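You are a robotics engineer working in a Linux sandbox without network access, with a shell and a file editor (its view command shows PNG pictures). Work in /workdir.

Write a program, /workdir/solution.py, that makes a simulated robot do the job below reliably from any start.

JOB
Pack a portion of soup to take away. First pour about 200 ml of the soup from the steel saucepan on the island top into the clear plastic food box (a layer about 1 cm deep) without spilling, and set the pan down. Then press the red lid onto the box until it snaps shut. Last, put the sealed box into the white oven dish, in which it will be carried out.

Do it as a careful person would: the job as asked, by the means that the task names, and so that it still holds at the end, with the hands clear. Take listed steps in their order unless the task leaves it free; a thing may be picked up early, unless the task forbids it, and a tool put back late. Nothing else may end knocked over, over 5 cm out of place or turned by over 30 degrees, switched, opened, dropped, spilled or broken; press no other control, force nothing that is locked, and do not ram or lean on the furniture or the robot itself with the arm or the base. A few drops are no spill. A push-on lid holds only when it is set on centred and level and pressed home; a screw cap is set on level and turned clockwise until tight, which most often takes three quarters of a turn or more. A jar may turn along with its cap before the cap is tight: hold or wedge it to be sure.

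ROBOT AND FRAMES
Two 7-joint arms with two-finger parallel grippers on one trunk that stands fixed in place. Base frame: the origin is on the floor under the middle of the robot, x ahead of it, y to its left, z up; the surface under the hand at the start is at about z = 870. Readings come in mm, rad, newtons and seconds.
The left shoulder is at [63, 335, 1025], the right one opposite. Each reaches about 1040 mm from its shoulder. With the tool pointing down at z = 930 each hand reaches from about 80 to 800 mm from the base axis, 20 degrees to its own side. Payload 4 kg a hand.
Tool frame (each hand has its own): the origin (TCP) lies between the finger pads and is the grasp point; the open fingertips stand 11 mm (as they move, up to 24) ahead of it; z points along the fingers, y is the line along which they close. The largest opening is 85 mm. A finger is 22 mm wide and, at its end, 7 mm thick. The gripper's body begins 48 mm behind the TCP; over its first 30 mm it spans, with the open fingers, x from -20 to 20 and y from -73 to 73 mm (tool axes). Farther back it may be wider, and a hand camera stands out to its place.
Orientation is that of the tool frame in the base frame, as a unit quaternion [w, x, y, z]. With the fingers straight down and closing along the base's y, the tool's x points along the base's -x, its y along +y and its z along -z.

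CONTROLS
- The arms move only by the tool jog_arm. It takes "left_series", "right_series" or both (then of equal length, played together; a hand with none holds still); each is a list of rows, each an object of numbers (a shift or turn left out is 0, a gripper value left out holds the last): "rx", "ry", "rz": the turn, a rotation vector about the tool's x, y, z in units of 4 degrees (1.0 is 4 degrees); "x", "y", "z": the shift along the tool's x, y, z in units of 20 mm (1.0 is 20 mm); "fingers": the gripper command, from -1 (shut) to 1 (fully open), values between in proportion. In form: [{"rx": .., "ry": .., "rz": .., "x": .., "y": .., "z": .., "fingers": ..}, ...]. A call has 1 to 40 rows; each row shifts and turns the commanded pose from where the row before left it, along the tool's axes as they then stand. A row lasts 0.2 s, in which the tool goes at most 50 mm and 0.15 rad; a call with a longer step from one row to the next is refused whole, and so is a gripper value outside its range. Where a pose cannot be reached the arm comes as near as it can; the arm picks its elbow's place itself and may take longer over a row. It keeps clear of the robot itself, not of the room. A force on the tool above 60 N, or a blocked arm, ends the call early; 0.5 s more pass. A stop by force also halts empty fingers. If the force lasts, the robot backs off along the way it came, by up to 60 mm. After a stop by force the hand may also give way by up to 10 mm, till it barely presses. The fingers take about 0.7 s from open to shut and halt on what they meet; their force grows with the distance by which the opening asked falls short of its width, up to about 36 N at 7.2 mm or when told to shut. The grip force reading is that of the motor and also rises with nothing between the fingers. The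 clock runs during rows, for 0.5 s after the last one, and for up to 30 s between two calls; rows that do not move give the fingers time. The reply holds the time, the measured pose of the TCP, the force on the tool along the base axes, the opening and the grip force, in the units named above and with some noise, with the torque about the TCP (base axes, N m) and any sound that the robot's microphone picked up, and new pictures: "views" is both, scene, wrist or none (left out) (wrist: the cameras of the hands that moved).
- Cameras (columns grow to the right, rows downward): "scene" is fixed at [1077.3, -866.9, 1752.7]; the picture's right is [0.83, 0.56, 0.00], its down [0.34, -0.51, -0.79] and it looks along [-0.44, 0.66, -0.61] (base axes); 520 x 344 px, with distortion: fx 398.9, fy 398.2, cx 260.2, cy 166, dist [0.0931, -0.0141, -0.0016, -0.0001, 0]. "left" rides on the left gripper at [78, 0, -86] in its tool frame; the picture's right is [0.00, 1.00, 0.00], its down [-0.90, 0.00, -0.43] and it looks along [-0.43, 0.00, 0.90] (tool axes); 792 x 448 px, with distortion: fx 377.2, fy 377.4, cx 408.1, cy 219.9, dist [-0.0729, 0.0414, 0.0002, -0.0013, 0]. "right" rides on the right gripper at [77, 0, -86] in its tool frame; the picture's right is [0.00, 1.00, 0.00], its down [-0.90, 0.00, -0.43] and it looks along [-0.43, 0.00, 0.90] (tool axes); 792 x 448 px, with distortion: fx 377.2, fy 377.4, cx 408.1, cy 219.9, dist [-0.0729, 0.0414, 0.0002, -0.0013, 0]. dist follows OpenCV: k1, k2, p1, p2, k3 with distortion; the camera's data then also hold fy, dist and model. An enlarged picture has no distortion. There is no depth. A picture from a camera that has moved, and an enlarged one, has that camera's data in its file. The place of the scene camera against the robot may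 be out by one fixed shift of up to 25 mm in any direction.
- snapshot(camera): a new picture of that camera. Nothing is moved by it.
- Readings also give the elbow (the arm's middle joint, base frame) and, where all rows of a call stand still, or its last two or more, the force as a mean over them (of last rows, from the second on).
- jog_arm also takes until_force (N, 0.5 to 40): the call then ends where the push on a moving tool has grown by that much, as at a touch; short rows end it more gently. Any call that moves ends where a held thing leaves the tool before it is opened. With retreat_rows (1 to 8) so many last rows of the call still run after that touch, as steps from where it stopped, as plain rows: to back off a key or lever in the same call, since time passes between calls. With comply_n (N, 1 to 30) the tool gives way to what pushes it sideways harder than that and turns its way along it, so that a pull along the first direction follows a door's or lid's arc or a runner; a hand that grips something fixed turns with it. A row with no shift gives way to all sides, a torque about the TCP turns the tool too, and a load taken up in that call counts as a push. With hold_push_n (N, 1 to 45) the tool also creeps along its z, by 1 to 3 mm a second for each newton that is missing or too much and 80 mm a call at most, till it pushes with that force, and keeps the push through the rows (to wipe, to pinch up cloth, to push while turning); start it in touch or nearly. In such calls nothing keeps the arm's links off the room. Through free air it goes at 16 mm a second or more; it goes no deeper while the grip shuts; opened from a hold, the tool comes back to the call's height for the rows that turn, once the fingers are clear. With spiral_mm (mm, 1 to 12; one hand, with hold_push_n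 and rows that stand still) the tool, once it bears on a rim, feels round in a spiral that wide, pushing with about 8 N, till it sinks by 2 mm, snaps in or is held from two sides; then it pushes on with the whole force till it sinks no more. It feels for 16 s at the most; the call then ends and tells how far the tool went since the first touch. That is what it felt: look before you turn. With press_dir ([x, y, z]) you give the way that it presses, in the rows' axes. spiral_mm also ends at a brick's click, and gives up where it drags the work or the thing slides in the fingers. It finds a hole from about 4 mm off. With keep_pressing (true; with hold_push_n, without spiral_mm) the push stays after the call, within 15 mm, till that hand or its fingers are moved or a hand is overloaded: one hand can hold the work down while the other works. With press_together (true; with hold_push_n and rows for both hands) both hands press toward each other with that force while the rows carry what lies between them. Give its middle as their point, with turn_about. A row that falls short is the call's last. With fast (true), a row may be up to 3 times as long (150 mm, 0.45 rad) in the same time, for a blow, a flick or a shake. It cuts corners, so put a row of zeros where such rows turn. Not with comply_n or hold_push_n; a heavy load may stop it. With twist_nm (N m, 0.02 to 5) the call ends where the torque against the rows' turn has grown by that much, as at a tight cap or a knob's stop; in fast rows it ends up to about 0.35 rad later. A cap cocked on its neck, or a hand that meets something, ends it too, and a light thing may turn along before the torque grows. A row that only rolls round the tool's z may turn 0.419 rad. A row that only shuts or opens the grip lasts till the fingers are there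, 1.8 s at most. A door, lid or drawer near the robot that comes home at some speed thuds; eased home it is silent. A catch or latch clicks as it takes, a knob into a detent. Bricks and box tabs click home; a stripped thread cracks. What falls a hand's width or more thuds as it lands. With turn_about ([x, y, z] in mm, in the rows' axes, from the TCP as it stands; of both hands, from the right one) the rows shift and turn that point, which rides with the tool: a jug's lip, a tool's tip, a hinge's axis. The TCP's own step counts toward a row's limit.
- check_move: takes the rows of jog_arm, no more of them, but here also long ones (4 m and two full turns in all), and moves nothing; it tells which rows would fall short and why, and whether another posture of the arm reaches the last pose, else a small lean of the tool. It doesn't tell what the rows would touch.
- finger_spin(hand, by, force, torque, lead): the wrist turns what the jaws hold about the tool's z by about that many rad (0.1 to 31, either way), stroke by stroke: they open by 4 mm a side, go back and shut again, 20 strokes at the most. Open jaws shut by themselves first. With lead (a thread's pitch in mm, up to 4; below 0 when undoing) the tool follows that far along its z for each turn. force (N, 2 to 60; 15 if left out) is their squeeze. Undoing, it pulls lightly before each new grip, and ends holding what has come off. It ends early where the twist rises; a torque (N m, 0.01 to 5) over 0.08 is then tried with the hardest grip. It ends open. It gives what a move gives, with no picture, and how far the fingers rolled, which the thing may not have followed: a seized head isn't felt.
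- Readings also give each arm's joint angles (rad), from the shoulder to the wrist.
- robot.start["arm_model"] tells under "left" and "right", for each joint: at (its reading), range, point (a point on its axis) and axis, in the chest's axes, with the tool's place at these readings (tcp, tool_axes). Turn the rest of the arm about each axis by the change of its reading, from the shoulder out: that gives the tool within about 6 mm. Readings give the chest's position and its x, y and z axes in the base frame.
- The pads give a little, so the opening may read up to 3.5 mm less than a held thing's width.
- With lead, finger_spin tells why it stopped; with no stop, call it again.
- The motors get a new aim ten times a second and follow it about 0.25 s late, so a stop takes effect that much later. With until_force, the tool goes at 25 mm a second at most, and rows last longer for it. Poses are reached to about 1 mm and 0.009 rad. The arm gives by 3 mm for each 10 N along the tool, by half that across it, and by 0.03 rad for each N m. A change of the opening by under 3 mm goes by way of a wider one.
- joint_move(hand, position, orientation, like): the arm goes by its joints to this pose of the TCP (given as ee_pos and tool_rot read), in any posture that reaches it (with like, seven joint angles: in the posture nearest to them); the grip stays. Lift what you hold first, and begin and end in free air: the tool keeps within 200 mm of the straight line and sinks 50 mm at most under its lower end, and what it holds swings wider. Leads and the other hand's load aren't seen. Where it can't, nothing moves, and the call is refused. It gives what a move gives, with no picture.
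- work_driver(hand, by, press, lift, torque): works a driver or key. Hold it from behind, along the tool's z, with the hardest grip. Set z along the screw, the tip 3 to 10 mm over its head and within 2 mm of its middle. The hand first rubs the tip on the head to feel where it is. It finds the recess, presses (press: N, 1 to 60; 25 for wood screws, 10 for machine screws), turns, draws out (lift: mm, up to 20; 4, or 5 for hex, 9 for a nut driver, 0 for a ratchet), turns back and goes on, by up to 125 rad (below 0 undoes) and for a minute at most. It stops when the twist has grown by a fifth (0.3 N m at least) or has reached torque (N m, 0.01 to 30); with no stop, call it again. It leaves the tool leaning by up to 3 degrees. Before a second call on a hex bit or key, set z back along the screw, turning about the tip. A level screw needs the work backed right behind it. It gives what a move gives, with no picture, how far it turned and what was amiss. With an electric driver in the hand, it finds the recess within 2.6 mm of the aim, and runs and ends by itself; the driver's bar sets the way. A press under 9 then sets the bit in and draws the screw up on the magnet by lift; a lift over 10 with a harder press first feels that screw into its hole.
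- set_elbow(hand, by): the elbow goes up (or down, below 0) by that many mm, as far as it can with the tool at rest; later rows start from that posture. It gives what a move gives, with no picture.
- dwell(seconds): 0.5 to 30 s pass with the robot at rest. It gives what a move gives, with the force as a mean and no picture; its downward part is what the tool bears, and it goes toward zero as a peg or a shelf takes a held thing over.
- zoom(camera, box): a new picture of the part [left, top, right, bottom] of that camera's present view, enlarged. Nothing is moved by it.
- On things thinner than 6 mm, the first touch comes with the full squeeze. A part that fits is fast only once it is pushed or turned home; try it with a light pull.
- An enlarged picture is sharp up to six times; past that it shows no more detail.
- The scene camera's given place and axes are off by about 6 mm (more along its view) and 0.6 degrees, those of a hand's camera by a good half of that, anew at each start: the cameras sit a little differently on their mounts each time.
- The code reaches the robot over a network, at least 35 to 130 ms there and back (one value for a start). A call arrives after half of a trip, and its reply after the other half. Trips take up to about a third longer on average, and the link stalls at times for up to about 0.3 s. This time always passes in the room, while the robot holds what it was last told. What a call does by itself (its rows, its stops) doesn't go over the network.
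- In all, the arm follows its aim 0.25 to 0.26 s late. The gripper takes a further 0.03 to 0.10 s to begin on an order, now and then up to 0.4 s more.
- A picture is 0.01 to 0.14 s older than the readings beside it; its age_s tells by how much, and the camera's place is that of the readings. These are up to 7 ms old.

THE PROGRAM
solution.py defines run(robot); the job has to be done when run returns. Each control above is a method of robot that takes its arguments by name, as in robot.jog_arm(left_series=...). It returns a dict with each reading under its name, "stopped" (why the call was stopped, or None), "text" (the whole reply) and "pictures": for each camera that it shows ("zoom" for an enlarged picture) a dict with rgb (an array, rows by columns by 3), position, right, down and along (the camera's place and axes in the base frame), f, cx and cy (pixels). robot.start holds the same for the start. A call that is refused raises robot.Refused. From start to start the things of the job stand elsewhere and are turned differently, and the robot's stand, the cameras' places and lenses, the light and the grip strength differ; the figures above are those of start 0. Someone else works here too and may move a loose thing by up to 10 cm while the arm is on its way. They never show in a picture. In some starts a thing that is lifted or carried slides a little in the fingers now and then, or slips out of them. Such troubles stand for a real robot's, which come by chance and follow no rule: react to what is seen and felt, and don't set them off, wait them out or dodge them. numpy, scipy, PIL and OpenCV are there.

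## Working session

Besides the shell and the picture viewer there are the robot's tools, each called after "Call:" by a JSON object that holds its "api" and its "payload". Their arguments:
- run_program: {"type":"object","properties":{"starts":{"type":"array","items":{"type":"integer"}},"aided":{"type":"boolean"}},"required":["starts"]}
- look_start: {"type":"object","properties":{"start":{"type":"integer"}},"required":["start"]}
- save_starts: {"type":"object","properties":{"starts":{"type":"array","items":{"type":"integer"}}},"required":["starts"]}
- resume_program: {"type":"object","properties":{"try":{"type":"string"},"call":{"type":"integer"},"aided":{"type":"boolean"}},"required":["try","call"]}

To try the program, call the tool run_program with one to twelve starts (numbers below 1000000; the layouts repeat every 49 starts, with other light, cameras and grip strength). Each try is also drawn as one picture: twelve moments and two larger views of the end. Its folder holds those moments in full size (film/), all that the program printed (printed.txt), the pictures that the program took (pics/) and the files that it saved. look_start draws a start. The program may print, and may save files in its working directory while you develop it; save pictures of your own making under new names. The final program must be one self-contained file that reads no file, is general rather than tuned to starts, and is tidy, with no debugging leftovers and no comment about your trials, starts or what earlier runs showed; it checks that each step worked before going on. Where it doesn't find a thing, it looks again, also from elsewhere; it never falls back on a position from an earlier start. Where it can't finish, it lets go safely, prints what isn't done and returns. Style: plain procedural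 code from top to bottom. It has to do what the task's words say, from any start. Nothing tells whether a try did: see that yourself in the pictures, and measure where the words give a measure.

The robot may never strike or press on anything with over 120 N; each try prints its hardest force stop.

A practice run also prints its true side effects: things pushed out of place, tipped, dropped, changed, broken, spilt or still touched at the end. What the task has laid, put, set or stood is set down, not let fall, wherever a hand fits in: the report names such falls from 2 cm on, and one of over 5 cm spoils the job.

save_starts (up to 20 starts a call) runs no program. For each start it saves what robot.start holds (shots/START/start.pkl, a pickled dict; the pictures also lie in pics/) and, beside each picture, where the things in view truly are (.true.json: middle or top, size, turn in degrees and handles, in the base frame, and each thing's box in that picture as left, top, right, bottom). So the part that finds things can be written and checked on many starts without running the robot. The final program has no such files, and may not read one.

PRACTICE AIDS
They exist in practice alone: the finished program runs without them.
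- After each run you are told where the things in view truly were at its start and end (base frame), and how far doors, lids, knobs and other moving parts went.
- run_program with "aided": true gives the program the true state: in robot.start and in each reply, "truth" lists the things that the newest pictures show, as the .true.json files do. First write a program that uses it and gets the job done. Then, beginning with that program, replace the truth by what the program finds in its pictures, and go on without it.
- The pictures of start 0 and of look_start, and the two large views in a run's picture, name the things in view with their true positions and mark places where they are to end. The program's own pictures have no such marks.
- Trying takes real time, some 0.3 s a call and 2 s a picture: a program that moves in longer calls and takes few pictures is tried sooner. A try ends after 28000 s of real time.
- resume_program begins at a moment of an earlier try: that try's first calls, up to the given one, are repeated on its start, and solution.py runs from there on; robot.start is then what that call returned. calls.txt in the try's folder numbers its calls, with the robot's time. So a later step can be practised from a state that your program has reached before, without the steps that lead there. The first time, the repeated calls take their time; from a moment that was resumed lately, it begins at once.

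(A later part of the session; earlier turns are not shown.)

```bash
cd /workdir; cat src/see.py
```

```text
# ---------------------------------------------------------------- the things

def trace(corners, step=6.0):
    """Evenly spaced points along a line, each with the level normal to its right."""
    corners = np.array(corners, float)
    run = np.concatenate([[0], np.cumsum(norm(np.diff(corners, axis=0), axis=1))])
    marks = np.arange(1, run[-1] - 1, step)
    points, ahead = (np.column_stack([np.interp(marks + more, run, axis) for axis in corners.T]) for more in (0, 0.5))
    normals = np.cross(ahead - points, UP)
    return np.stack([points, normals / norm(normals, axis=1, keepdims=True)], axis=1)


def ring(length, width, radius, height):
    """The trace of a level rectangle with round corners."""
    angles = np.radians(np.arange(0.5, 361))
    spokes = np.column_stack([np.cos(angles), np.sin(angles)])
    corners = np.sign(spokes) * [length / 2 - radius, width / 2 - radius] + radius * spokes
    return trace(np.column_stack([corners, np.full(len(corners), height)]))


PAN_RADIUS, PAN_HEIGHT = 89.0, 97.0
BOX_SIZE = (177.0, 157.0, 61.0)
LID_SIZE = (185.0, 165.0)
LID_PANEL = 13.2                          # the lid's flat top, inside its ridge
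LID_SEAT = 52.0                           # the lid's underside over the box's, once it is on
DISH_FLOOR = 5.0
RIM = {"pan": ring(174, 174, 87, 96), "box": ring(170, 150, 23, 61),
       "lid": ring(*LID_SIZE, 28, 10), "dish": ring(292, 216, 31, 60)}
EDGES = {"pan": np.vstack([trace([[-185 + 65 * side, 10 * side, 84], [-185 - 65 * side, 10 * side, 84]], 4)
                           for side in (1, -1)]),
         "box": ring(154, 134, 17, 2),
         "lid": np.zeros((0, 2, 3)),
         "dish": np.vstack([trace(np.array([[150, -64, 58], [175, -44, 58], [175, 44, 58], [150, 64, 58]]) * [side, side, 1])
                            for side in (1, -1)])}
OUTLINE = {name: np.vstack([RIM[name], EDGES[name]])[:, 0] for name in RIM}
LEAST_MATCH = {"pan": 1.05, "box": 1.0, "lid": 1.35, "dish": 0.85}
LEAST_FIT = {"pan": 0.22, "box": 0.15, "lid": 0.45}


# ---------------------------------------------------------------- seeing

def camera_pose(picture):
    pose = shift(*picture["position"])
    pose[:3, :3] = np.column_stack([picture["right"], picture["down"], picture["along"]])
    return pose


def lens_of(picture):
    return np.array([[picture["f"], 0, picture["cx"]], [0, picture.get("fy", picture["f"]), picture["cy"]], [0, 0, 1]])


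def straighten(picture):
    """A view: the picture without distortion, and the matrix that projects the base frame into it."""
    image, lens = np.float32(picture["rgb"]), lens_of(picture)
    if picture.get("dist") is not None:
        maps = cv2.initUndistortRectifyMap(lens, np.array(picture["dist"]), None, lens, image.shape[1::-1], cv2.CV_32FC1)
        image = cv2.remap(image, *maps, cv2.INTER_CUBIC, borderMode=cv2.BORDER_REPLICATE)
    return {"image": image.clip(0, 255), "projection": lens @ inv(camera_pose(picture))[:3],
            "eye": np.array(picture["position"]), "focal": picture["f"]}


def look(robot, camera, thing=None):
    """A new view from a camera, enlarged around the thing if that is far from the hand."""
    if thing is not None and distance(tool_pose(camera), thing) > 300:
        first = robot.start["pictures"][camera]
        spot = place(inv(tool_pose(camera) @ MOUNTS[camera]) @ thing, [0, 0, 30])
        corners = (spot + [[-260, -190, 0], [260, 190, 0]]) @ lens_of(first).T / spot[2]
        box = corners[:, :2].clip(0, first["rgb"].shape[1::-1]).astype(int).ravel().tolist()
        return straighten(robot.zoom(camera=camera, box=box)["pictures"]["zoom"])
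    return straighten(robot.snapshot(camera=camera)["pictures"][camera])


def sample(view, image, poses, points):
    """The image's values at the points of a thing, for each of its poses; NaN where they lie outside the image."""
    matrices = view["projection"] @ poses
    projected = points @ matrices[:, :, :3].transpose(0, 2, 1) + matrices[:, None, :, 3]
    depth = np.maximum(projected[..., 2], 1e-3)
    columns, rows = (np.float32(projected[..., k] / depth).clip(-9, 9999) for k in (0, 1))
    return cv2.remap(image, columns, rows, cv2.INTER_LINEAR, borderValue=(np.nan,) * 4)


def layers(view, pose):
    """The logarithms of red, green and blue, and the redness, smoothed over about 1 mm at the pose's distance."""
    image = cv2.GaussianBlur(view["image"], (0, 0), max(0.6, view["focal"] / norm(pose[:3, 3] - view["eye"])))
    red, green = image[..., 0], image[..., 1]
    return np.dstack([np.log(image + 8), (red - green) / (red + green + 10)])


def lid_silhouette(eye):
    """The lid's outline as seen from a point: the foot of the skirt in front, the round shoulder behind."""
    points, normals = RIM["lid"].swapaxes(0, 1)
    out, up = ((eye - points) * normals).sum(1, keepdims=True), (eye - points)[:, 2:]
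    across = (up * normals - out * UP) / np.hypot(out, up)
    points = points * [1, 1, 0] + (out < 0) * (11 * UP + 6 * (across - normals))
    beside_tabs = (across[:, 2] > -0.1) | (np.abs(points[:, 1]) > 35)
    return np.stack([points, across], axis=1)[beside_tabs]


def probe(view, image, poses, lines):
    """The image's values on the lines, outside and inside of them, and ahead and behind along them."""
    normals, tangents = lines[:, 1], np.cross(UP, lines[:, 1])
    points = np.vstack([lines[:, 0] + 2.5 * way for way in (0, normals, -normals, tangents, -tangents)])
    return sample(view, image, poses, points).reshape(len(poses), 5, len(lines), -1).swapaxes(0, 1)


def evidence(view, image, name, poses):
    """For each pose and each point of a thing's lines, how well the image bears it out (at most 1).

    The lid ends where the red ends. The other things show a bright rim, and edges that aren't those of a black finger.
    """
    if name == "lid":
        _, outer, inner, _, _ = probe(view, image, poses, lid_silhouette(place(inv(poses.mean(0)), view["eye"])))
        return np.tanh((inner - outer)[..., 3] / 0.25)
    on, outer, inner, _, _ = probe(view, image, poses, RIM[name])
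    ridge = sum(np.tanh((on - side)[..., 1:3].mean(-1) / 0.1) for side in (outer, inner))
    _, outer, inner, ahead, behind = probe(view, image, poses, EDGES[name])
    edge = np.tanh((norm((outer - inner)[..., :3], axis=-1) - norm((ahead - behind)[..., :3], axis=-1)) / 0.25)
    return np.hstack([ridge, edge * np.clip(2 + 3 * (inner - outer)[..., 0], 0, 1)]) / 2


def fit(view, name, pose, spread, pivot=np.eye(4)):
    """The pose near the given one that the view bears out best, and how well it does.

    spread tells how far it may be off along and about the thing's axes, taken at the pivot.
    """
    image, free = layers(view, pose), np.diag(spread)[np.array(spread) > 0]

    def varied(values):
        changes, steps = np.tile(np.eye(4), (len(values), 1, 1)), values @ free
        changes[:, :3, 3], changes[:, :3, :3] = steps[:, :3], Rotation.from_rotvec(steps[:, 3:], degrees=True).as_matrix()
        return pose @ pivot @ changes @ inv(pivot)

    def cost(values):
        return 0.002 * (values ** 2).sum(0) - np.nan_to_num(evidence(view, image, name, varied(values.T))).mean(1)

    first = np.random.default_rng(0).normal(size=(600, len(free))).clip(-4, 4)
    best = differential_evolution(cost, [(-4, 4)] * len(free), init=first[np.argsort(cost(first.T))[:60]], seed=0,
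                                  maxiter=40, tol=0.002, polish=False, updating="deferred", vectorized=True)
    found = varied(best.x[None])
    support = evidence(view, image, name, found)[0]
    return found[0], np.nansum(support) / max(np.isfinite(support).sum(), 0.5 * len(support))


def well_coloured(view, image, name, pose):
    """Whether it is red inside the rim, as with the pan and the lid, or not, as with the box and the dish."""
    scale = 0.75 if name == "pan" else 0.9
    redness = sample(view, image, pose[None], RIM[name][:, 0] * [scale, scale, 1])[..., 3]
    return ((redness > 0.2).sum() > 0.5 * np.isfinite(redness).sum()) == (name in ("pan", "lid"))


def candidates(view, name, centre, span):
    """Level poses around a pose and at its height, with how well their rims follow the view's edges, the best first."""
    cell, lines = max(3.0, span / 160), RIM[name]
    steps = np.arange(-span, span, cell)
    plane = shift(*centre[:3, 3])
    image = layers(view, plane)
    top = sample(view, image, np.array([plane @ shift(y=y) for y in steps]), np.outer(steps, [1, 0, 0]) + lines[0, 0] * UP)
    top, noise = (top[..., 3:], 0.03) if name == "lid" else (top[..., :3], 0.02)
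    slope = np.nan_to_num(np.gradient(top, axis=1) + 1j * np.gradient(top, axis=0))
    real, imaginary, power = (cv2.GaussianBlur(np.float32(part.sum(2)), (0, 0), 1.2)
                              for part in ((slope ** 2).real, (slope ** 2).imag, np.abs(slope) ** 2))
    reach = int(norm(lines[:, 0, :2], axis=1).max() / cell) + 2
    yaws, scores = [0] if name == "pan" else range(0, 180, 5), []
    for yaw in yaws:
        points, normals = ((lines[:, k, 0] + 1j * lines[:, k, 1]) * np.exp(1j * np.radians(yaw)) for k in (0, 1))
        kernel = np.zeros((2 * reach + 1,) * 2, complex)
        np.add.at(kernel, tuple(np.rint(part / cell + reach).astype(int) for part in (points.imag, points.real)), normals ** 2)
        scores.append(sum(cv2.filter2D(part / (power + noise ** 2), -1, np.float32(weights), borderType=cv2.BORDER_CONSTANT)
                          for part, weights in ((real, kernel.real), (imaginary, kernel.imag))) / len(lines))
    best, turned = np.max(scores, axis=0), np.argmax(scores, axis=0)
    peaks = sorted(np.argwhere((best == cv2.dilate(best, np.ones((5, 5)))) & (best > 0.3)), key=lambda at: -best[tuple(at)])
    found = [(plane @ shift(steps[c], steps[r]) @ turn(z=yaws[turned[r, c]]), best[r, c]) for r, c in peaks[:40]]
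    return [(pose, score) for pose, score in found if well_coloured(view, image, name, pose)]


def heights_of(name):
    return (6.0, LID_SEAT + 2) if name == "lid" else (0.0,)


def glimpse(view, name, centre, span):
    """A few places, well apart, where the view may show a thing."""
    places = []
    for pose, _ in candidates(view, name, standing(*centre, 0, heights_of(name)[0]), span):
        if pose[0, 3] > 0 and all(distance(pose, other) > 120 for other in places):
            places.append(pose)
    return places[:5]


def with_handle(view, pan):
    """The pan turned so that its handle lies where the view shows it."""
    poses = fit(view, "pan", pan, [4, 4, 0, 0, 0, 0])[0] @ np.array([turn(z=yaw) for yaw in np.arange(0, 360, 1.5)])
    return poses[np.nansum(evidence(view, layers(view, pan), "pan", poses), axis=1).argmax()]


def pick_out(view, name, near):
    """The pose of a thing that a view from above shows somewhere around a place, or None."""
    best, top = None, LEAST_MATCH[name]
    for height in heights_of(name):
        for pose, score in candidates(view, name, standing(*near[:2, 3], 0, height), 330)[:3]:
            pose = with_handle(view, pose) if name == "pan" else pose
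            pose, quality = fit(view, name, pose, [4, 4, 8, 3, 3, 3] if name == "lid" else [4, 4, 0, 0, 0, 3])
            DBG(f"    cand {name} s {score:.2f} q {quality:.2f} {pose[:3, 3]}")
            if score + quality > top:
                best, top = pose, score + quality
    return best


def measure(robot, camera, name, guess):
    """The pose of a thing that is expected at the guess but may have been moved, or None if it isn't seen."""
    view, starts = look(robot, camera, guess), [guess]
    for pose, _ in candidates(view, name, guess, 250)[:2]:
        twist = 0 if name == "pan" else wrap(yaw_of(pose) - yaw_of(guess), 180)
        if 10 < distance(pose, guess) < 130:
            starts.append(shift(*(pose - guess)[:3, 3]) @ guess @ turn(z=twist))
    spread = [5, 5, 3, 1.5, 1.5, 3] if name == "lid" else [5, 5, 0, 0, 0, 3]
    pose, quality = max((fit(view, name, start, spread) for start in starts), key=lambda found: found[1])
    DBG(f"    measured {name} q {quality:.2f}")
    return pose if quality > LEAST_FIT[name] else None


def in_hand(robot, camera, hand, name, hold, spread, pivot=np.eye(4)):
    """How a thing lies in a hand, by a new view of it; as before where that doesn't show it."""
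    guess = tool_pose(hand) @ hold
    pose, quality = fit(look(robot, camera, guess), name, guess, spread, pivot)
    DBG(f"    held {name} q {quality:.2f}")
    return inv(tool_pose(hand)) @ pose if quality > LEAST_FIT[name] else hold
```

```bash
cd /workdir; cat src/job.py | head -420
```

```text
# ---------------------------------------------------------------- looking about

def by_nearness(pose):
    return sorted(HANDS, key=lambda hand: norm(shoulder(hand) - pose[:3, 3]))


def hand_points(poses):
    """Points along the hand, from the fingers to the wrist, at each of the tool poses."""
    return np.vstack([place(pose, [[0, 0, z] for z in (0, -100, -200, -300)]) for pose in poses])


def take_view(robot, hand, thing, azimuths, stations, busy=()):
    """Aims a hand's camera at a thing, keeping away from the tool poses that the other hand will be busy in.

    Azimuths and stations (elevation and distance) are listed from best to worst.
    """
    poses, costs = [], []
    for i, azimuth in enumerate(azimuths):
        for j, (elevation, reach) in enumerate(stations):
            for roll in (-90, 90):
                camera = standing(*thing[:2, 3], azimuth, 50) @ turn(y=90 - elevation) @ shift(z=reach)
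                pose = camera @ turn(x=180) @ turn(z=roll) @ turn(x=-6) @ inv(MOUNTS[hand])
                gap = cdist(hand_points([pose]), hand_points(busy)).min() if len(busy) else np.inf
                poses.append([pose])
                costs.append(0.04 * i + 0.15 * j + max(0, 260 - gap) / 50)
    scores, postures = rate_paths(hand, poses)
    set_fingers(robot, hand, 85)
    for k in np.argsort(np.array(costs) - scores)[:20]:
        if scores[k] > 0 and swing(robot, hand, poses[k][0], postures[k]):
            DBG(f"  view {hand} az {azimuths[k // (2 * len(stations))] - azimuths[0]:.0f} station {stations[k // 2 % len(stations)]} cost {costs[k]:.2f}")
            return True
    return False


def view_from_above(robot, thing, reach=400):
    """A view down on the thing from the hand that can best get there, or None."""
    for hand in by_nearness(thing):
        park(robot, OTHER[hand])
        azimuths = bearing(shoulder(hand) - thing[:3, 3]) + np.array([0, 30, -30, 60, -60, 90, -90])
        if take_view(robot, hand, thing, azimuths, [(80, reach), (65, reach), (50, reach)]):
            return look(robot, hand)
    return None


def watch(robot, hand, thing, azimuth, busy):
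    """Sets a hand to look at a thing from the side while the other hand works on it. True if it got there."""
    azimuths = azimuth + np.array([0, 25, -25, 50, -50, 75, -75, 100, -100, 125, -125])
    return take_view(robot, hand, thing, azimuths, [(45, 460), (55, 460), (40, 620), (30, 750)], busy)


def likely_places(robot, name):
    """Where the thing was last seen, then what the scene camera shows, then what the hands see from high up."""
    if name in SEEN:
        yield SEEN[name]
    for hand in HANDS:
        park(robot, hand)
    yield from glimpse(look(robot, "scene"), name, (550, 100), 900)
    for angle, radius in ((0, 550), (-45, 600), (45, 550), (0, 850), (35, 900), (-35, 900), (70, 800), (-70, 700)):
        spot = turn(z=angle) @ standing(radius, 0, 0)
        view = view_from_above(robot, spot, 580)
        if view is not None:
            yield from glimpse(view, name, spot[:2, 3], 500)[:2]


def find(robot, name):
    """The pose of a thing, measured from close above."""
    for guess in likely_places(robot, name):
        for _ in range(3):
            view = view_from_above(robot, guess)
            seen = None if view is None else pick_out(view, name, guess)
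            if seen is None:
                break
            if norm((seen - guess)[:2, 3]) < 70:
                SEEN[name] = seen
                FOOTING.append(seen[:2, 3])
                return seen
            guess = seen
    raise RuntimeError(f"the {name} was not found")


def hover(robot, hand, pose, joints, width):
    """Takes a hand to the first pose of its work, with the other one out of the way. True if it got there."""
    park(robot, OTHER[hand])
    set_fingers(robot, hand, width)
    return travel(robot, hand, pose, joints)


def close_in(robot, hand, name, pose, grasp, heights):
    """Brings the hand down over its grasp on a thing, looking at each height. None if the thing has gone."""
    for height in heights:
        if not move(robot, hand, [shift(z=height) @ pose @ grasp]):
            return None
        seen = measure(robot, hand, name, pose)
        if seen is None or not alike(seen, pose, 25, 12):
            return None
        pose = seen
    return pose


def pinch(robot, hand, grasp):
    """Lowers the fingers to a grasp and shuts them. False if they came down on something too early."""
    if move(robot, hand, [shift(z=30) @ grasp], step=20):
        touch_down(robot, hand, 40, 1.5)
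        DBG(f"pinch at {tool_pose(hand)[2, 3] - grasp[2, 3]:.1f}")
        if tool_pose(hand)[2, 3] < grasp[2, 3] + 10:
            return set_fingers(robot, hand, 0) < 32
    return False


def slide(robot, name, pose, goal, grasps):
    """Pinches a thing from above and slides it over the table to the goal."""
    paths = [[shift(z=130) @ pose @ grasp] + [way @ grasp for way in [pose, *glide(pose, goal, 6)]] for grasp in grasps]
    found = best_path(HANDS, paths, np.zeros(len(paths)))
    if found is None:
        raise RuntimeError(f"the {name} cannot be moved to where it is needed")
    hand, grasp = found[0], grasps[found[1]]
    DBG(f"slide {name} {hand} grasp {found[1]}")
    if not hover(robot, hand, paths[found[1]][0], found[2], 40):
        return
    seen = close_in(robot, hand, name, pose, grasp, (130,))
    if seen is not None and pinch(robot, hand, seen @ grasp):
        held = inv(seen) @ tool_pose(hand)
        route = glide(seen, seen @ inv(pose) @ goal, 24)
        move(robot, hand, [way @ held for way in route], step=8, angle=4)
        DBG(f"slid w {opening(hand)} F {NOW[hand + '_contact_force']} {NOW['stopped']}")
        SEEN[name] = tool_pose(hand) @ inv(held)
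    set_fingers(robot, hand, 40)
    rise(robot, hand, 200)


def gap_to(name, points):
    """How far each point is from the outline of a thing."""
    return cdist(points, place(SEEN[name], OUTLINE[name])).min(1)


def can_slide(pose, goal, others):
    """Whether the box stays clear of the other things, and between places where things have stood on the table."""
    swept = np.vstack([place(way, OUTLINE["lid"]) for way in glide(pose, goal, 8)[2:]])
    swept[:, 2] = TABLE + 55
    hull = cv2.convexHull(np.float32(FOOTING))
    return (cv2.pointPolygonTest(hull, goal[:2, 3].tolist(), True) > -20
            and all(gap_to(name, swept).min() > (45 if name != "dish" else 12) for name in others))


def nearby(pose, lengths):
    return [shift(*turn(z=angle)[:3, 0] * length) @ pose for length in lengths for angle in range(0, 360, 30)]


# ---------------------------------------------------------------- pouring

PORTION = 2.06                            # the weight of 200 ml of soup
CARRY_TILT, WEIGH_TILT, POUR_TILT = 12.0, 24.0, 33.0
CARRY_CLEARANCE, POUR_CLEARANCE = 105.0, 80.0


def pan_grasp():
    """The hand slants down over the handle, so that the back of the hand bears on the handle's tail."""
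    return shift(-118, 0, 64.4) @ turn(y=-39) @ turn(z=180) @ DOWN


def tipped(spot, heading, tilt, clearance):
    """The pan tipped forward, with its lip over a spot and its lowest edge that high over the table."""
    height = clearance + PAN_HEIGHT * np.cos(np.radians(tilt))
    return standing(*spot, heading, height) @ turn(y=tilt) @ shift(-PAN_RADIUS, 0, -PAN_HEIGHT)


def raised(pan, tilt, clearance):
    return tipped(place(pan, [PAN_RADIUS, 0, PAN_HEIGHT])[:2], yaw_of(pan), tilt, clearance)


def over_box(box, heading, tilt):
    """The lip is past the box's middle, so that drips from the pan's wall fall into the box too."""
    clearance = np.interp(tilt, [WEIGH_TILT, POUR_TILT], [CARRY_CLEARANCE, POUR_CLEARANCE])
    return tipped(place(standing(*box[:2, 3], heading), [25, 0, 0])[:2], heading, tilt, clearance)


def way_to_box(pan, box, heading, steps):
    start = raised(pan, CARRY_TILT, CARRY_CLEARANCE)
    return [start, *glide(start, over_box(box, heading, CARRY_TILT), steps), over_box(box, heading, WEIGH_TILT)]


def pour_path(pan, box, heading):
    """The tool's poses from over the pan to its steepest tilt over the box."""
    poses = [shift(z=130) @ pan, pan, *way_to_box(pan, box, heading, 4), over_box(box, heading, 35), over_box(box, heading, 51)]
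    return [pose @ pan_grasp() for pose in poses]


def plan_pour(pan, box, twists):
    """The hand, how far the pan must first be turned, the heading to pour in and the first posture, or None."""
    options, paths, costs = [], [], []
    for twist in twists:
        for swerve in np.arange(-140, 141, 20):
            heading = yaw_of(pan) + twist + swerve
            options.append((twist, heading))
            paths.append(pour_path(pan @ turn(z=twist), box, heading))
            sideways = abs(wrap(heading - bearing(box[:3, 3] - pan[:3, 3])))
            costs.append(abs(twist) / 500 + abs(swerve) / 700 + sideways / 500)
    for hand in by_nearness(pan):
        found = best_path([hand], paths, costs, 0.08 if len(twists) == 1 else 0.15)
        if found is not None:
            return hand, *options[found[1]], found[2]
    return None


def arrange_for_pouring(robot, pan, box):
    """Turns the pan's handle toward the arm, or where that isn't enough, draws the box nearer."""
    twists = np.arange(-160, 161, 20)
    plan = plan_pour(pan, box, twists)
    if plan is not None:
        DBG(f"twist pan by {plan[1]}")
        grasps = [turn(z=angle) @ shift(PAN_RADIUS - 2, 0, PAN_HEIGHT + 8) @ turn(z=side) @ DOWN
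                  for angle in range(-120, 121, 30) for side in (-90, 90)]
        return slide(robot, "pan", pan, pan @ turn(z=plan[1]), grasps)
    find(robot, "lid"), find(robot, "dish")
    grasps = [turn(z=side) @ shift(0, BOX_SIZE[side % 180 == 0] / 2 - 4, BOX_SIZE[2] + 8) @ turn(z=flip) @ DOWN
              for side in (0, 90, 180, 270) for flip in (0, 180)]
    arm = shift(*shoulder(by_nearness(pan)[0]))
    for goal in nearby(box, (70, 120, 170, 220)):
        if distance(goal, arm) < distance(box, arm) - 50 and can_slide(box, goal, ("pan", "lid", "dish")):
            if plan_pour(pan, goal, twists) is not None:
                DBG(f"draw box {(goal-box)[:2,3]}")
                return slide(robot, "box", box, goal, grasps)
    raise RuntimeError("the pan cannot be brought to the box")


def pan_in_hand(robot, hand, hold):
    """How the pan now lies in the hand: the same hold unless it has slid, None if it has left."""
    if opening(hand) < 8 or NOW[hand + "_contact_force"][2] > -3:
        return None
    seen = in_hand(robot, hand, hand, "pan", hold, [2, 1, 0, 0, 4, 0.5], shift(-220, 0, 88))
    return hold if alike(seen, hold, 10, 2) else seen


def carry_pan(robot, hand, hold, poses, step=15.0):
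    """Carries the pan through the poses and makes up for its sliding. Returns how it then lies in the hand."""
    for _ in range(3):
        move(robot, hand, [pose @ inv(hold) for pose in poses], step=step, angle=2.5, rest=2)
        before, hold, poses = hold, pan_in_hand(robot, hand, hold), poses[-1:]
        if hold is None or hold is before:
            break
    return hold


def lift_pan(robot, hand, pan):
    """Grips the handle and lifts. Returns how the pan lies in the hand, or None."""
    grasp = pan @ pan_grasp()
    move(robot, hand, [shift(z=16) @ grasp], step=20)
    if not touch_down(robot, hand, 32, 2) or tool_pose(hand)[2, 3] > grasp[2, 3] + 9:
        return None
    DBG(f"pan touched at {tool_pose(hand)[2, 3] - grasp[2, 3]:.1f}")
    if not 12 < set_fingers(robot, hand, 0) < 32:
        return None
    hold = in_hand(robot, hand, hand, "pan", inv(tool_pose(hand)) @ pan, [3, 4, 3, 0, 0, 0])
    return carry_pan(robot, hand, hold, [raised(pan, 4, 50)], step=6)


def set_pan_down(robot, hand, hold, home):
    """Brings the pan back to its place and stands it on the table."""
    for poses in (glide(tool_pose(hand) @ hold, raised(home, CARRY_TILT, CARRY_CLEARANCE), 8), [raised(home, 1, 30)]):
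        hold = carry_pan(robot, hand, hold, poses)
        if hold is None:
            return
    touch_down(robot, hand, 70, load(robot, hand, 1) - 1.5)


def held_well(hold):
    return hold is not None and norm(rotation_between(hold, inv(pan_grasp()))) < 14


def dose(robot, hand, hold, box, heading, poured):
    """Tips the pan over the box till the portion's weight has left it. Returns the hold and the weight poured."""
    full, tilt = load(robot, hand, 8) + poured, POUR_TILT
    for _ in range(6):
        hold = carry_pan(robot, hand, hold, [over_box(box, heading, WEIGH_TILT)])
        if not held_well(hold) or poured > PORTION - 0.2:
            break
        before = hold
        while hold is before and poured < PORTION - 0.12 and tilt < 62:
            move(robot, hand, [over_box(box, heading, tilt) @ inv(hold)], angle=2.5, rest=6)
            poured = full + NOW.get(hand + "_mean force", NOW[hand + "_contact_force"])[2]
            hold = pan_in_hand(robot, hand, hold)
            DBG(f"   tilt {tilt:.1f} poured {poured:.2f}")
            tilt += np.clip(PORTION - poured - 0.3, 0.2, 1.5)
        if hold is not None:
            hold = carry_pan(robot, hand, hold, glide(tool_pose(hand) @ hold, over_box(box, heading, WEIGH_TILT), 6))
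        if hold is None:
            raise RuntimeError("the pan slipped out of the hand")
        poured, tilt = full - load(robot, hand, 6), tilt - 3
    return hold, poured


def pour_soup(robot):
    poured = 0.0
    for _ in range(10):
        box, pan = find(robot, "box"), find(robot, "pan")
        plan = plan_pour(pan, box, [0])
        if plan is None:
            arrange_for_pouring(robot, pan, box)
            continue
        hand, _, heading, joints = plan
        DBG(f"plan {hand} heading {heading:.0f} pan yaw {yaw_of(pan):.0f} {joints.round(2)}")
        path = pour_path(pan, box, heading)
        if not hover(robot, hand, path[0], joints, 60):
            continue
        if not watch(robot, OTHER[hand], box, heading, path):
            raise RuntimeError("the box cannot be watched while pouring")
        pan = close_in(robot, hand, "pan", pan, pan_grasp(), (130, 50))
        hold = None if pan is None else lift_pan(robot, hand, pan)
        route = None if hold is None else way_to_box(pan, box, heading, 8)
        for _ in range(4):
            if held_well(hold):
                hold = carry_pan(robot, hand, hold, route)
            box = measure(robot, OTHER[hand], "box", box) if held_well(hold) else None
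            if box is None:
                break
            SEEN["box"], route = box, [over_box(box, heading, WEIGH_TILT)]
            if alike(tool_pose(hand) @ hold, route[0], 12, 3):
                hold, poured = dose(robot, hand, hold, box, heading, poured)
                DBG(f"dosed {poured:.2f}")
                break
        if hold is not None:
            set_pan_down(robot, hand, hold, pan)
        set_fingers(robot, hand, 60)
        rise(robot, hand, 220)
        if poured > PORTION - 0.2:
            return
    raise RuntimeError("the portion could not be poured")


# ---------------------------------------------------------------- the lid

STANDBY = shift(0, 50, 120)               # where the lid waits, from its seat, so that the box can be seen


def ridge_grasp(side, flip, lean=0.0):
    """A pinch on the middle of the ridge of one of the lid's long sides. The hand leans along the ridge."""
    cos, sin = np.cos(np.radians(lean)), np.sin(np.radians(lean))
    return (turn(z=side) @ shift(0, LID_SIZE[1] / 2 - 6.3, LID_PANEL) @ turn(z=flip)
            @ shift(22 * sin - 9 * np.sign(lean) * cos, 0, 22 * cos + 9 * abs(sin) + 1.5) @ turn(y=lean) @ DOWN)


def ridge_grasps():
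    return [ridge_grasp(side, flip) for side in (0, 180) for flip in (0, 180)]


def hooked(seat, out, tilt, up=1.0):
    """The lid over its seat with one corner low, on the side away from the hand, and drawn out past the box."""
    corner = shift(82, -72, 8)
    return seat @ shift(out, -out, up) @ corner @ turn(tilt, tilt) @ inv(corner)


def plan_lid(lid, box):
    """The hand, the lid and the box with their y toward the pinch, the grasp and the first posture."""
    options, paths, costs = [], [], []
    for start in (lid, lid @ turn(z=180)):
        for end in (box, box @ turn(z=180)):
            for flip in (0, 180):
                for lean in (0, 20, -20):
                    seat, grasp = end @ shift(z=LID_SEAT), ridge_grasp(0, flip, lean)
                    route = [shift(z=150) @ start, start, *glide(shift(z=100) @ start, seat @ STANDBY, 4), seat]
                    options.append((start, end, grasp))
                    paths.append([pose @ grasp for pose in route])
                    costs.append(abs(lean) / 40 + abs(wrap(yaw_of(seat) - yaw_of(start))) / 900)
    in_the_way = [[max(0, place(inv(end), shoulder(OTHER[hand]))[1]) / 1000 for _, end, _ in options] for hand in HANDS]
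    found = best_path(HANDS, paths, np.add(costs, in_the_way))
    if found is None:
        raise RuntimeError("the lid cannot be brought to the box")
    return found[0], *options[found[1]], found[2]


def seat_lid(robot, hand, hold, box):
    """Hooks a corner of the held lid over the box's rim and lays it flat. Returns its pose if it then lies home.

    The other hand's camera measures both the box and the lid, so that its own errors cancel.
    """
    for attempt in range(4):
        start, seat = tool_pose(hand) @ hold, box @ shift(z=LID_SEAT)
        above = standing(*start[:2, 3], yaw_of(start), LID_SEAT + 50)
        move(robot, hand, [pose @ inv(hold) for pose in [above, *glide(above, seat @ STANDBY, 6)]], step=20, angle=5)
        busy = [tool_pose(hand), seat @ inv(hold)]
        if opening(hand) < 8 or not (attempt or watch(robot, OTHER[hand], box, yaw_of(box) - 90, busy)):
            return None
        box = measure(robot, OTHER[hand], "box", box)
        if box is None:
            return None
        SEEN["box"], seat = box, box @ shift(z=LID_SEAT)
        move(robot, hand, [hooked(seat, 7, 4.5, up) @ inv(hold) for up in (60, 22)], step=15, rest=3)
        if opening(hand) < 8:
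            return None
        hold = in_hand(robot, OTHER[hand], hand, "lid", hold, [5, 5, 0.3, 1.5, 2, 2], shift(0, 76, LID_PANEL))
        route = [hooked(seat, 7, 4.5, 15), hooked(seat, 7, 4.5), *[hooked(seat, -7 - k, 4.5 - 0.75 * k) for k in range(7)]]
        move(robot, hand, [pose @ inv(hold) for pose in route], step=3)
        touch_down(robot, hand, 8, 2.5)
        lid = tool_pose(hand) @ hold
        height = place(lid, [0, 76, 0])[2] - TABLE
        DBG(f"lid height {height:.1f} tcp {tool_pose(hand)[2, 3]:.1f}")
        if opening(hand) > 8 and abs(height - LID_SEAT) < 3.5:
            return standing(*lid[:2, 3], yaw_of(lid), LID_SEAT)
    return None


def press_lid(robot, lid):
    """Presses the middle of the lid with shut fingers till it snaps home."""
    middle = place(lid, [0, 0, LID_PANEL])
    leans = [(lean, toward, spin) for lean in (0, 20, 40, 55) for toward in (-30, 0, 30) for spin in (0, 90, 180, 270)]
    poses = [shift(*middle) @ turn(z=bearing(middle) + toward) @ turn(y=-lean) @ shift(z=24) @ turn(z=spin) @ DOWN
             for lean, toward, spin in leans]
    found = best_path(HANDS, [[shift(z=130) @ pose, pose] for pose in poses], [lean / 50 for lean, _, _ in leans])
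    if found is None:
        raise RuntimeError("the lid is out of reach")
    hand, pose = found[0], poses[found[1]]
    if hover(robot, hand, shift(z=130) @ pose, found[2], 0) and move(robot, hand, [shift(z=25) @ pose]):
        if touch_down(robot, hand, 38, 2):
            DBG(f"press from {tool_pose(hand)[2, 3]:.1f}")
            for _ in range(8):
                move(robot, hand, [shift(z=-2.9) @ tool_pose(hand)])
                if NOW[hand + "_contact_force"][2] > (12 if NOW["sealed"] else 35):
                    break
```

```bash
cd /workdir; cat src/job.py | tail -n +421; cat src/aid.py; cat plantest.py
```

```text
            DBG(f"pressed to {tool_pose(hand)[2, 3]:.1f} F {NOW[hand + '_contact_force']}")
    rise(robot, hand, 200)


def put_lid_on(robot, lid, box):
    """Takes the lid by its ridge and seats it on the box. Returns its pose there, or None."""
    hand, lid, box, grasp, joints = plan_lid(lid, box)
    DBG(f"lid plan {hand} {joints.round(2)}")
    if not hover(robot, hand, shift(z=150) @ lid @ grasp, joints, 34):
        return None
    lid = close_in(robot, hand, "lid", lid, grasp, (150, 70))
    seated = None
    if lid is not None and pinch(robot, hand, lid @ grasp) and 9 < opening(hand) < 15:
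        seated = seat_lid(robot, hand, inv(grasp), box)
        if seated is None and opening(hand) > 8:
            move(robot, hand, [shift(z=100) @ lid @ grasp, shift(z=10) @ lid @ grasp], step=20, angle=5)
            touch_down(robot, hand, 20, 1.5)
        move(robot, hand, [shift(z=1.5) @ tool_pose(hand)])
    set_fingers(robot, hand, 34)
    rise(robot, hand, 200)
    return seated


def seal_box(robot):
    for _ in range(6):
        lid = find(robot, "lid")
        on_box = lid[2, 3] > TABLE + 35
        if on_box and lid[2, 2] > 0.99:
            press_lid(robot, lid)
        if not NOW["sealed"]:
            seated = put_lid_on(robot, lid, SEEN["box"] if on_box else find(robot, "box"))
            if seated is not None:
                SEEN["lid"] = seated
                press_lid(robot, seated)
        if NOW["sealed"]:
            return
    raise RuntimeError("the lid did not snap shut")


# ---------------------------------------------------------------- into the dish

BOX_CARRY = 112.0                         # the carried box's height over the table


def level(lid):
    """The lid of the sealed box as it lies when the box stands on the table."""
    return standing(*lid[:2, 3], yaw_of(lid), LID_SEAT)


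def box_in_hand(robot, hand, hold):
    return in_hand(robot, hand, hand, "lid", hold, [3, 1, 1.5, 4, 2, 1], shift(0, 76, 10))


def edge_grasp(flip):
    """The hand comes in almost level and clamps the lid's edge between its ridge and the foot of its skirt."""
    return shift(0, LID_SIZE[1] / 2 - 12, 17) @ turn(x=-63) @ DOWN @ shift(0, 10.15, -13.9) @ turn(z=flip)


def sloped(lid):
    """The sealed box tipped away from the hand, about the far edge of its foot."""
    edge = shift(0, -68, -LID_SEAT)
    return lid @ edge @ turn(x=6) @ inv(edge)


def way_to_dish(lid, goal, steps):
    start, end = (standing(*pose[:2, 3], yaw_of(pose), LID_SEAT + BOX_CARRY) for pose in (lid, goal))
    return [start, *glide(start, end, steps)]


def room_to_clamp(lid):
    """Whether the hand can come in at the lid's +y edge without touching the pan or the dish."""
    balls = np.array([[0, 0, -50, 75], [70, 0, -90, 55], [-70, 0, -90, 55], [0, 0, -130, 70], [0, 0, -220, 65]])
    centres = place(lid @ shift(y=20) @ edge_grasp(0), balls[:, :3])
    return all((gap_to(name, centres) > balls[:, 3]).all() for name in ("pan", "dish"))


def plan_packing(starts, dish, least):
    """The hand, the lid's pose to start from and its pose in the dish, the grasp and the first posture, or None."""
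    spots = [turn(z=side) @ shift(along, -2) for side in (0, 180) for along in (0, -30, 30)]
    spots += [turn(z=side) @ shift(0, back) for side in (90, 270) for back in (-30, 0, 25)]
    options, paths, costs = [], [], []
    for start in filter(room_to_clamp, [lid @ turn(z=side) for lid in starts for side in (0, 180)]):
        for number, spot in enumerate(spots):
            goal = dish @ shift(z=DISH_FLOOR + LID_SEAT) @ spot
            route = [start @ shift(0, 30, 140), start @ shift(y=30), start, *way_to_dish(start, goal, 4), sloped(goal)]
            for flip in (0, 180):
                options.append((start, goal, edge_grasp(flip)))
                paths.append([pose @ edge_grasp(flip) for pose in route])
                costs.append(abs(wrap(yaw_of(start) - yaw_of(SEEN["lid"]), 180)) / 400 + 0.15 * (number >= 6)
                             + 0.05 * (number % 3) + abs(wrap(yaw_of(goal) - yaw_of(start))) / 900)
    found = best_path(HANDS, paths, costs, least) if paths else None
    return None if found is None else (found[0], *options[found[1]], found[2])


def arrange_for_packing(robot, lid, dish):
    """Turns and slides the sealed box till a hand can get at one of its long edges."""
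    for spot in [lid, *nearby(lid, (60, 120))]:
        starts = [spot @ turn(z=twist) for twist in range(-75, 91, 15)]
        plan = plan_packing([start for start in starts if can_slide(lid, start, ("pan", "dish"))], dish, 0.2)
        if plan is not None:
            twist = wrap(yaw_of(plan[1]) - yaw_of(lid), 180)
            DBG(f"arrange box {(spot-lid)[:2,3]} twist {twist:.0f}")
            return slide(robot, "lid", lid, spot @ turn(z=twist), ridge_grasps())
    raise RuntimeError("no hand can take the box to the dish")


def lift_box(robot, hand, lid, grasp):
    """Clamps the lid's edge and lifts. Returns how the lid lies in the hand if the box hangs well from it."""
    if not move(robot, hand, [lid @ shift(0, 30, 25) @ grasp, lid @ shift(y=30) @ grasp], step=20, until_force=8.0):
        return None
    move(robot, hand, [lid @ shift(y=-8) @ grasp], step=5, rest=2)
    width = set_fingers(robot, hand, 0)
    DBG(f"clamped {width}")
    if not 15 < width < 28:
        return None
    move(robot, hand, [shift(z=30) @ tool_pose(hand)], step=4)
    weight = load(robot, hand, 2)
    hold = box_in_hand(robot, hand, inv(grasp))
    DBG(f"box weight {weight:.2f} w {opening(hand)} {NOW[hand + '_torque']} sag {rotation_between(inv(grasp), hold)}")
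    if weight > 3.0 and alike(hold, inv(grasp), 25, 9):
        return hold
    move(robot, hand, [lid @ shift(y=-8) @ grasp], step=6)
    return None


def lower_box(robot, hand, hold, goal):
    """Lowers the box till its far edge stands. False if it comes to rest on something higher."""
    move(robot, hand, [shift(z=75) @ sloped(goal) @ inv(hold)], step=10, angle=2)
    touch_down(robot, hand, 90, 1.5)
    height = (tool_pose(hand) @ hold - sloped(goal))[2, 3]
    DBG(f"box touched at {height:.1f} {NOW['stopped']}")
    return height < 22


def release_box(robot, hand):
    """Lets the near edge down on the lower finger, then draws that out level, so as not to pry at the lid."""
    set_fingers(robot, hand, opening(hand) + 7)
    if touch_down(robot, hand, 13, 3):
        DBG("hand on rim")
        move(robot, hand, [shift(z=2.5) @ tool_pose(hand)])
    back = -tool_pose(hand)[:3, 2] * [1, 1, 0]
    move(robot, hand, [shift(*26 * back / norm(back)) @ tool_pose(hand)], step=2)
    DBG(f"released F {NOW[hand + '_contact_force']} {NOW['stopped']}")
    rise(robot, hand, 200)


def carry_box(robot, hand, hold, lid, goal):
    """Takes the held box into the dish, or back to where it stood if it doesn't go in."""
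    for end in (goal, lid):
        route = way_to_dish(tool_pose(hand) @ hold, end, 8)
        arrived = move(robot, hand, [pose @ inv(hold) for pose in route], step=15, angle=3)
        if opening(hand) < 12:
            return rise(robot, hand, 200)
        hold = box_in_hand(robot, hand, hold)
        DBG(f"carried {arrived} {NOW['stopped']} w {opening(hand)}")
        SEEN["lid"] = end
        if (arrived or end is lid) and lower_box(robot, hand, hold, end):
            break
    release_box(robot, hand)


def pack_box(robot):
    for _ in range(10):
        if not NOW["sealed"]:
            seal_box(robot)
        lid, dish = find(robot, "lid"), find(robot, "dish")
        inside = inv(dish) @ lid
        if abs(inside[0, 3]) < 110 and abs(inside[1, 3]) < 75:
            DBG(f"in dish {inside[:3, 3]} {rotation_between(dish, lid)}")
            if inside[2, 3] < DISH_FLOOR + LID_SEAT + 12:
                return
            middle = dish @ shift(z=DISH_FLOOR + LID_SEAT) @ turn(z=90 * round(yaw_of(inside) / 90))
            slide(robot, "lid", lid, middle, ridge_grasps())
            continue
        plan = plan_packing([level(lid)], dish, 0.1)
        if plan is None:
            arrange_for_packing(robot, level(lid), dish)
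            continue
        hand, start, goal, grasp, joints = plan
        DBG(f"pack plan {hand} goal {(inv(dish) @ goal)[:2, 3]} {yaw_of(inv(dish) @ goal):.0f} {joints.round(2)}")
        if not hover(robot, hand, start @ shift(0, 30, 140) @ grasp, joints, 45):
            continue
        start = close_in(robot, hand, "lid", start, shift(y=30) @ grasp, (140, 60))
        if start is None:
            continue
        hold = lift_box(robot, hand, level(start), grasp)
        if hold is None:
            release_box(robot, hand)
        else:
            carry_box(robot, hand, hold, level(start), goal)
    raise RuntimeError("the box could not be put into the dish")


def run(robot):
    note(robot.start)
    for hand in HANDS:
        MOUNTS[hand] = inv(tool_pose(hand)) @ camera_pose(robot.start["pictures"][hand])
    steps = [(pour_soup, "pouring the soup"), (seal_box, "sealing the box"), (pack_box, "putting the box into the dish")]
    for number, (step, _) in enumerate(steps):
        try:
            step(robot)
        except (RuntimeError, robot.Refused) as trouble:
            print(f"Not done: {', '.join(name for _, name in steps[number:])} ({trouble}).")
            break
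    for hand in HANDS:
        let_go(robot, hand)
        park(robot, hand)

import pickle, time
LOG=[]
np.set_printoptions(precision=1, suppress=True, linewidth=200)
def DBG(s):
    print(f"{NOW['time']:.0f}s",s)
TN={'pan':'saucepan','box':'food box','lid':'lid','dish':'oven dish'}
TRUTH={}; TAG=['',None]; FRESH=[]
def true_pose(name,near=None):
    t=TRUTH[TN[name]]; c=np.array(t['centre'])
    if name=='pan':
        v=np.array(t['handles'][0])-c; u=v[:2]/norm(v[:2]); yaw=bearing(-u)
        if t['tilt']<1: yaw=t['yaw']+180; tilt=0
        else: tilt=np.degrees(np.arctan2(v[2],norm(v[:2])))-18.2
        return shift(*c)@turn(z=yaw)@turn(y=tilt)@shift(83,0,-48.5)
    yaw=t['yaw']+180
    if near is not None: yaw=yaw_of(near)+wrap(yaw-yaw_of(near),180)
    if name=='lid':
        tilt=turn(y=-3.7 if abs(wrap(yaw-t['yaw']))>90 else 3.7) if c[2]<890 and t['tilt']>2 else np.eye(4)
        return shift(*c)@turn(z=yaw)@tilt@shift(z=-8.5)
    return standing(c[0],c[1],yaw)
class Spy:
    def __init__(s,r): s.r=r; s.start=r.start; s.Refused=r.Refused
    def __getattr__(s,k):
        f=getattr(s.r,k)
        if k not in('snapshot','zoom'): return f
        def g(**a):
            r=f(**a); FRESH[:]=[t['name'] for t in r.get('truth') or []]
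            for t in r.get('truth') or []: TRUTH[t['name']]=t
            LOG.append(1)
            pickle.dump(dict(tag=TAG[0],camera=a['camera'],pic=r['pictures']['zoom' if k=='zoom' else a['camera']],truth=dict(TRUTH),seen=list(FRESH),guess=TAG[1],now={k:v for k,v in NOW.items() if k not in('pictures','truth','text')}),open(f'log{len(LOG):03d}.pkl','wb'))
            return r
        return g
def ERR(name,p):
    if p is None: return f'#{len(LOG)} NONE'
    if TN[name] not in TRUTH: return f'#{len(LOG)} {p[:3,3]}'
    t=true_pose(name,p); return f"#{len(LOG)} err {(inv(t)@p)[:3,3]} rot {rotation_between(t,p)}"+('' if TN[name] in FRESH else ' (stale)')
def _wrap():
    global find,measure,in_hand,note,run,pick_out
    f0,m0,i0,n0,r0,p0=find,measure,in_hand,note,run,pick_out
    def find(robot,name):
        TAG[:]='pick '+name,None; p=f0(robot,name); DBG(f"found {name} {p[:3,3]} {yaw_of(p):.0f} "+ERR(name,p)); return p
    def measure(robot,camera,name,guess):
        TAG[:]='measure '+name,guess; p=m0(robot,camera,name,guess); DBG(f"  measure {name} "+ERR(name,p)); return p
    def in_hand(robot,camera,hand,name,hold,*a):
        TAG[:]=('hold ' if camera==hand else 'held ')+name,hold if camera==hand else tool_pose(hand)@hold; h=i0(robot,camera,hand,name,hold,*a)
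        DBG(f"   hold {name} change {(inv(hold)@h)[:3,3]} {rotation_between(hold,h)} "+ERR(name,tool_pose(hand)@h)); return h
    def note(reply):
        n0(reply)
        if reply.get('heard'): DBG(f"HEARD {reply['heard']}")
        return reply
    def run(robot):
        t0=time.process_time(); r0(Spy(robot)); print('cpu',time.process_time()-t0)
_wrap()
import sys,time,json,pickle
exec(open('solution.py').read())
what=sys.argv[1]
def find(r,n): return SEEN[n]
def DBG(s):
    global out; out+=s+'; '
def slide(robot,name,pose,goal,grasps):
    paths = [[shift(z=130) @ pose @ grasp] + [way @ grasp for way in [pose, *glide(pose, goal, 6)]] for grasp in grasps]
    f=best_path(HANDS, paths, np.zeros(len(paths)))
    DBG('SLIDE IMPOSSIBLE' if f is None else f[0][0]); SEEN[name]=goal
def swing(*a): return True
def set_fingers(*a): pass
for i in (list(map(int,sys.argv[2:])) or range(49)):
    s=pickle.load(open(f'shots/{i}/start.pkl','rb')); note(s)
    for hand in HANDS: MOUNTS[hand] = inv(tool_pose(hand)) @ camera_pose(s["pictures"][hand])
    for t in json.load(open(f'shots/{i}/pics/000_scene.true.json'))['things']: TRUTH[t['name']]=t
    for n in ('pan','box','lid','dish'): SEEN[n]=true_pose(n)
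    FOOTING[:]=[SEEN[n][:2,3] for n in SEEN]
    t0=time.time(); out=f'{i} '
    try:
        for k in range(4):
            p=plan_pour(SEEN['pan'],SEEN['box'],[0])
            if p: break
            arrange_for_pouring(None,SEEN['pan'],SEEN['box'])
        out+=f'pour {p[0][0]} {wrap(p[2]):.0f} '
        watch(None,OTHER[p[0]],SEEN['box'],p[2],pour_path(SEEN['pan'],SEEN['box'],p[2]))
        p=plan_lid(SEEN['lid'],SEEN['box']); out+=f'| lid {p[0][0]} {np.degrees(np.arccos(-p[3][2,2])):.0f} '
        watch(None,OTHER[p[0]],p[2],yaw_of(p[2])-90,[p[2]@shift(z=52)@STANDBY@p[3],p[2]@shift(z=52)@p[3]])
        SEEN['lid']=SEEN['box']@shift(z=52); dish=SEEN['dish']
        for k in range(4):
            p=plan_packing([SEEN['lid']],dish,0.1)
            if p: break
            arrange_for_packing(None,SEEN['lid'],dish)
        out+=f"| pack {p[0][0]} {wrap(yaw_of(p[1])-90):.0f}>{wrap(yaw_of(p[2])-90):.0f} {'AB'[round(yaw_of(inv(dish)@p[2])/90)%2]}"
    except RuntimeError as e: out+='FAIL '+str(e)
    print(out.replace('  view ','').replace('station ',''),f'({time.time()-t0:.0f})',flush=True)
```

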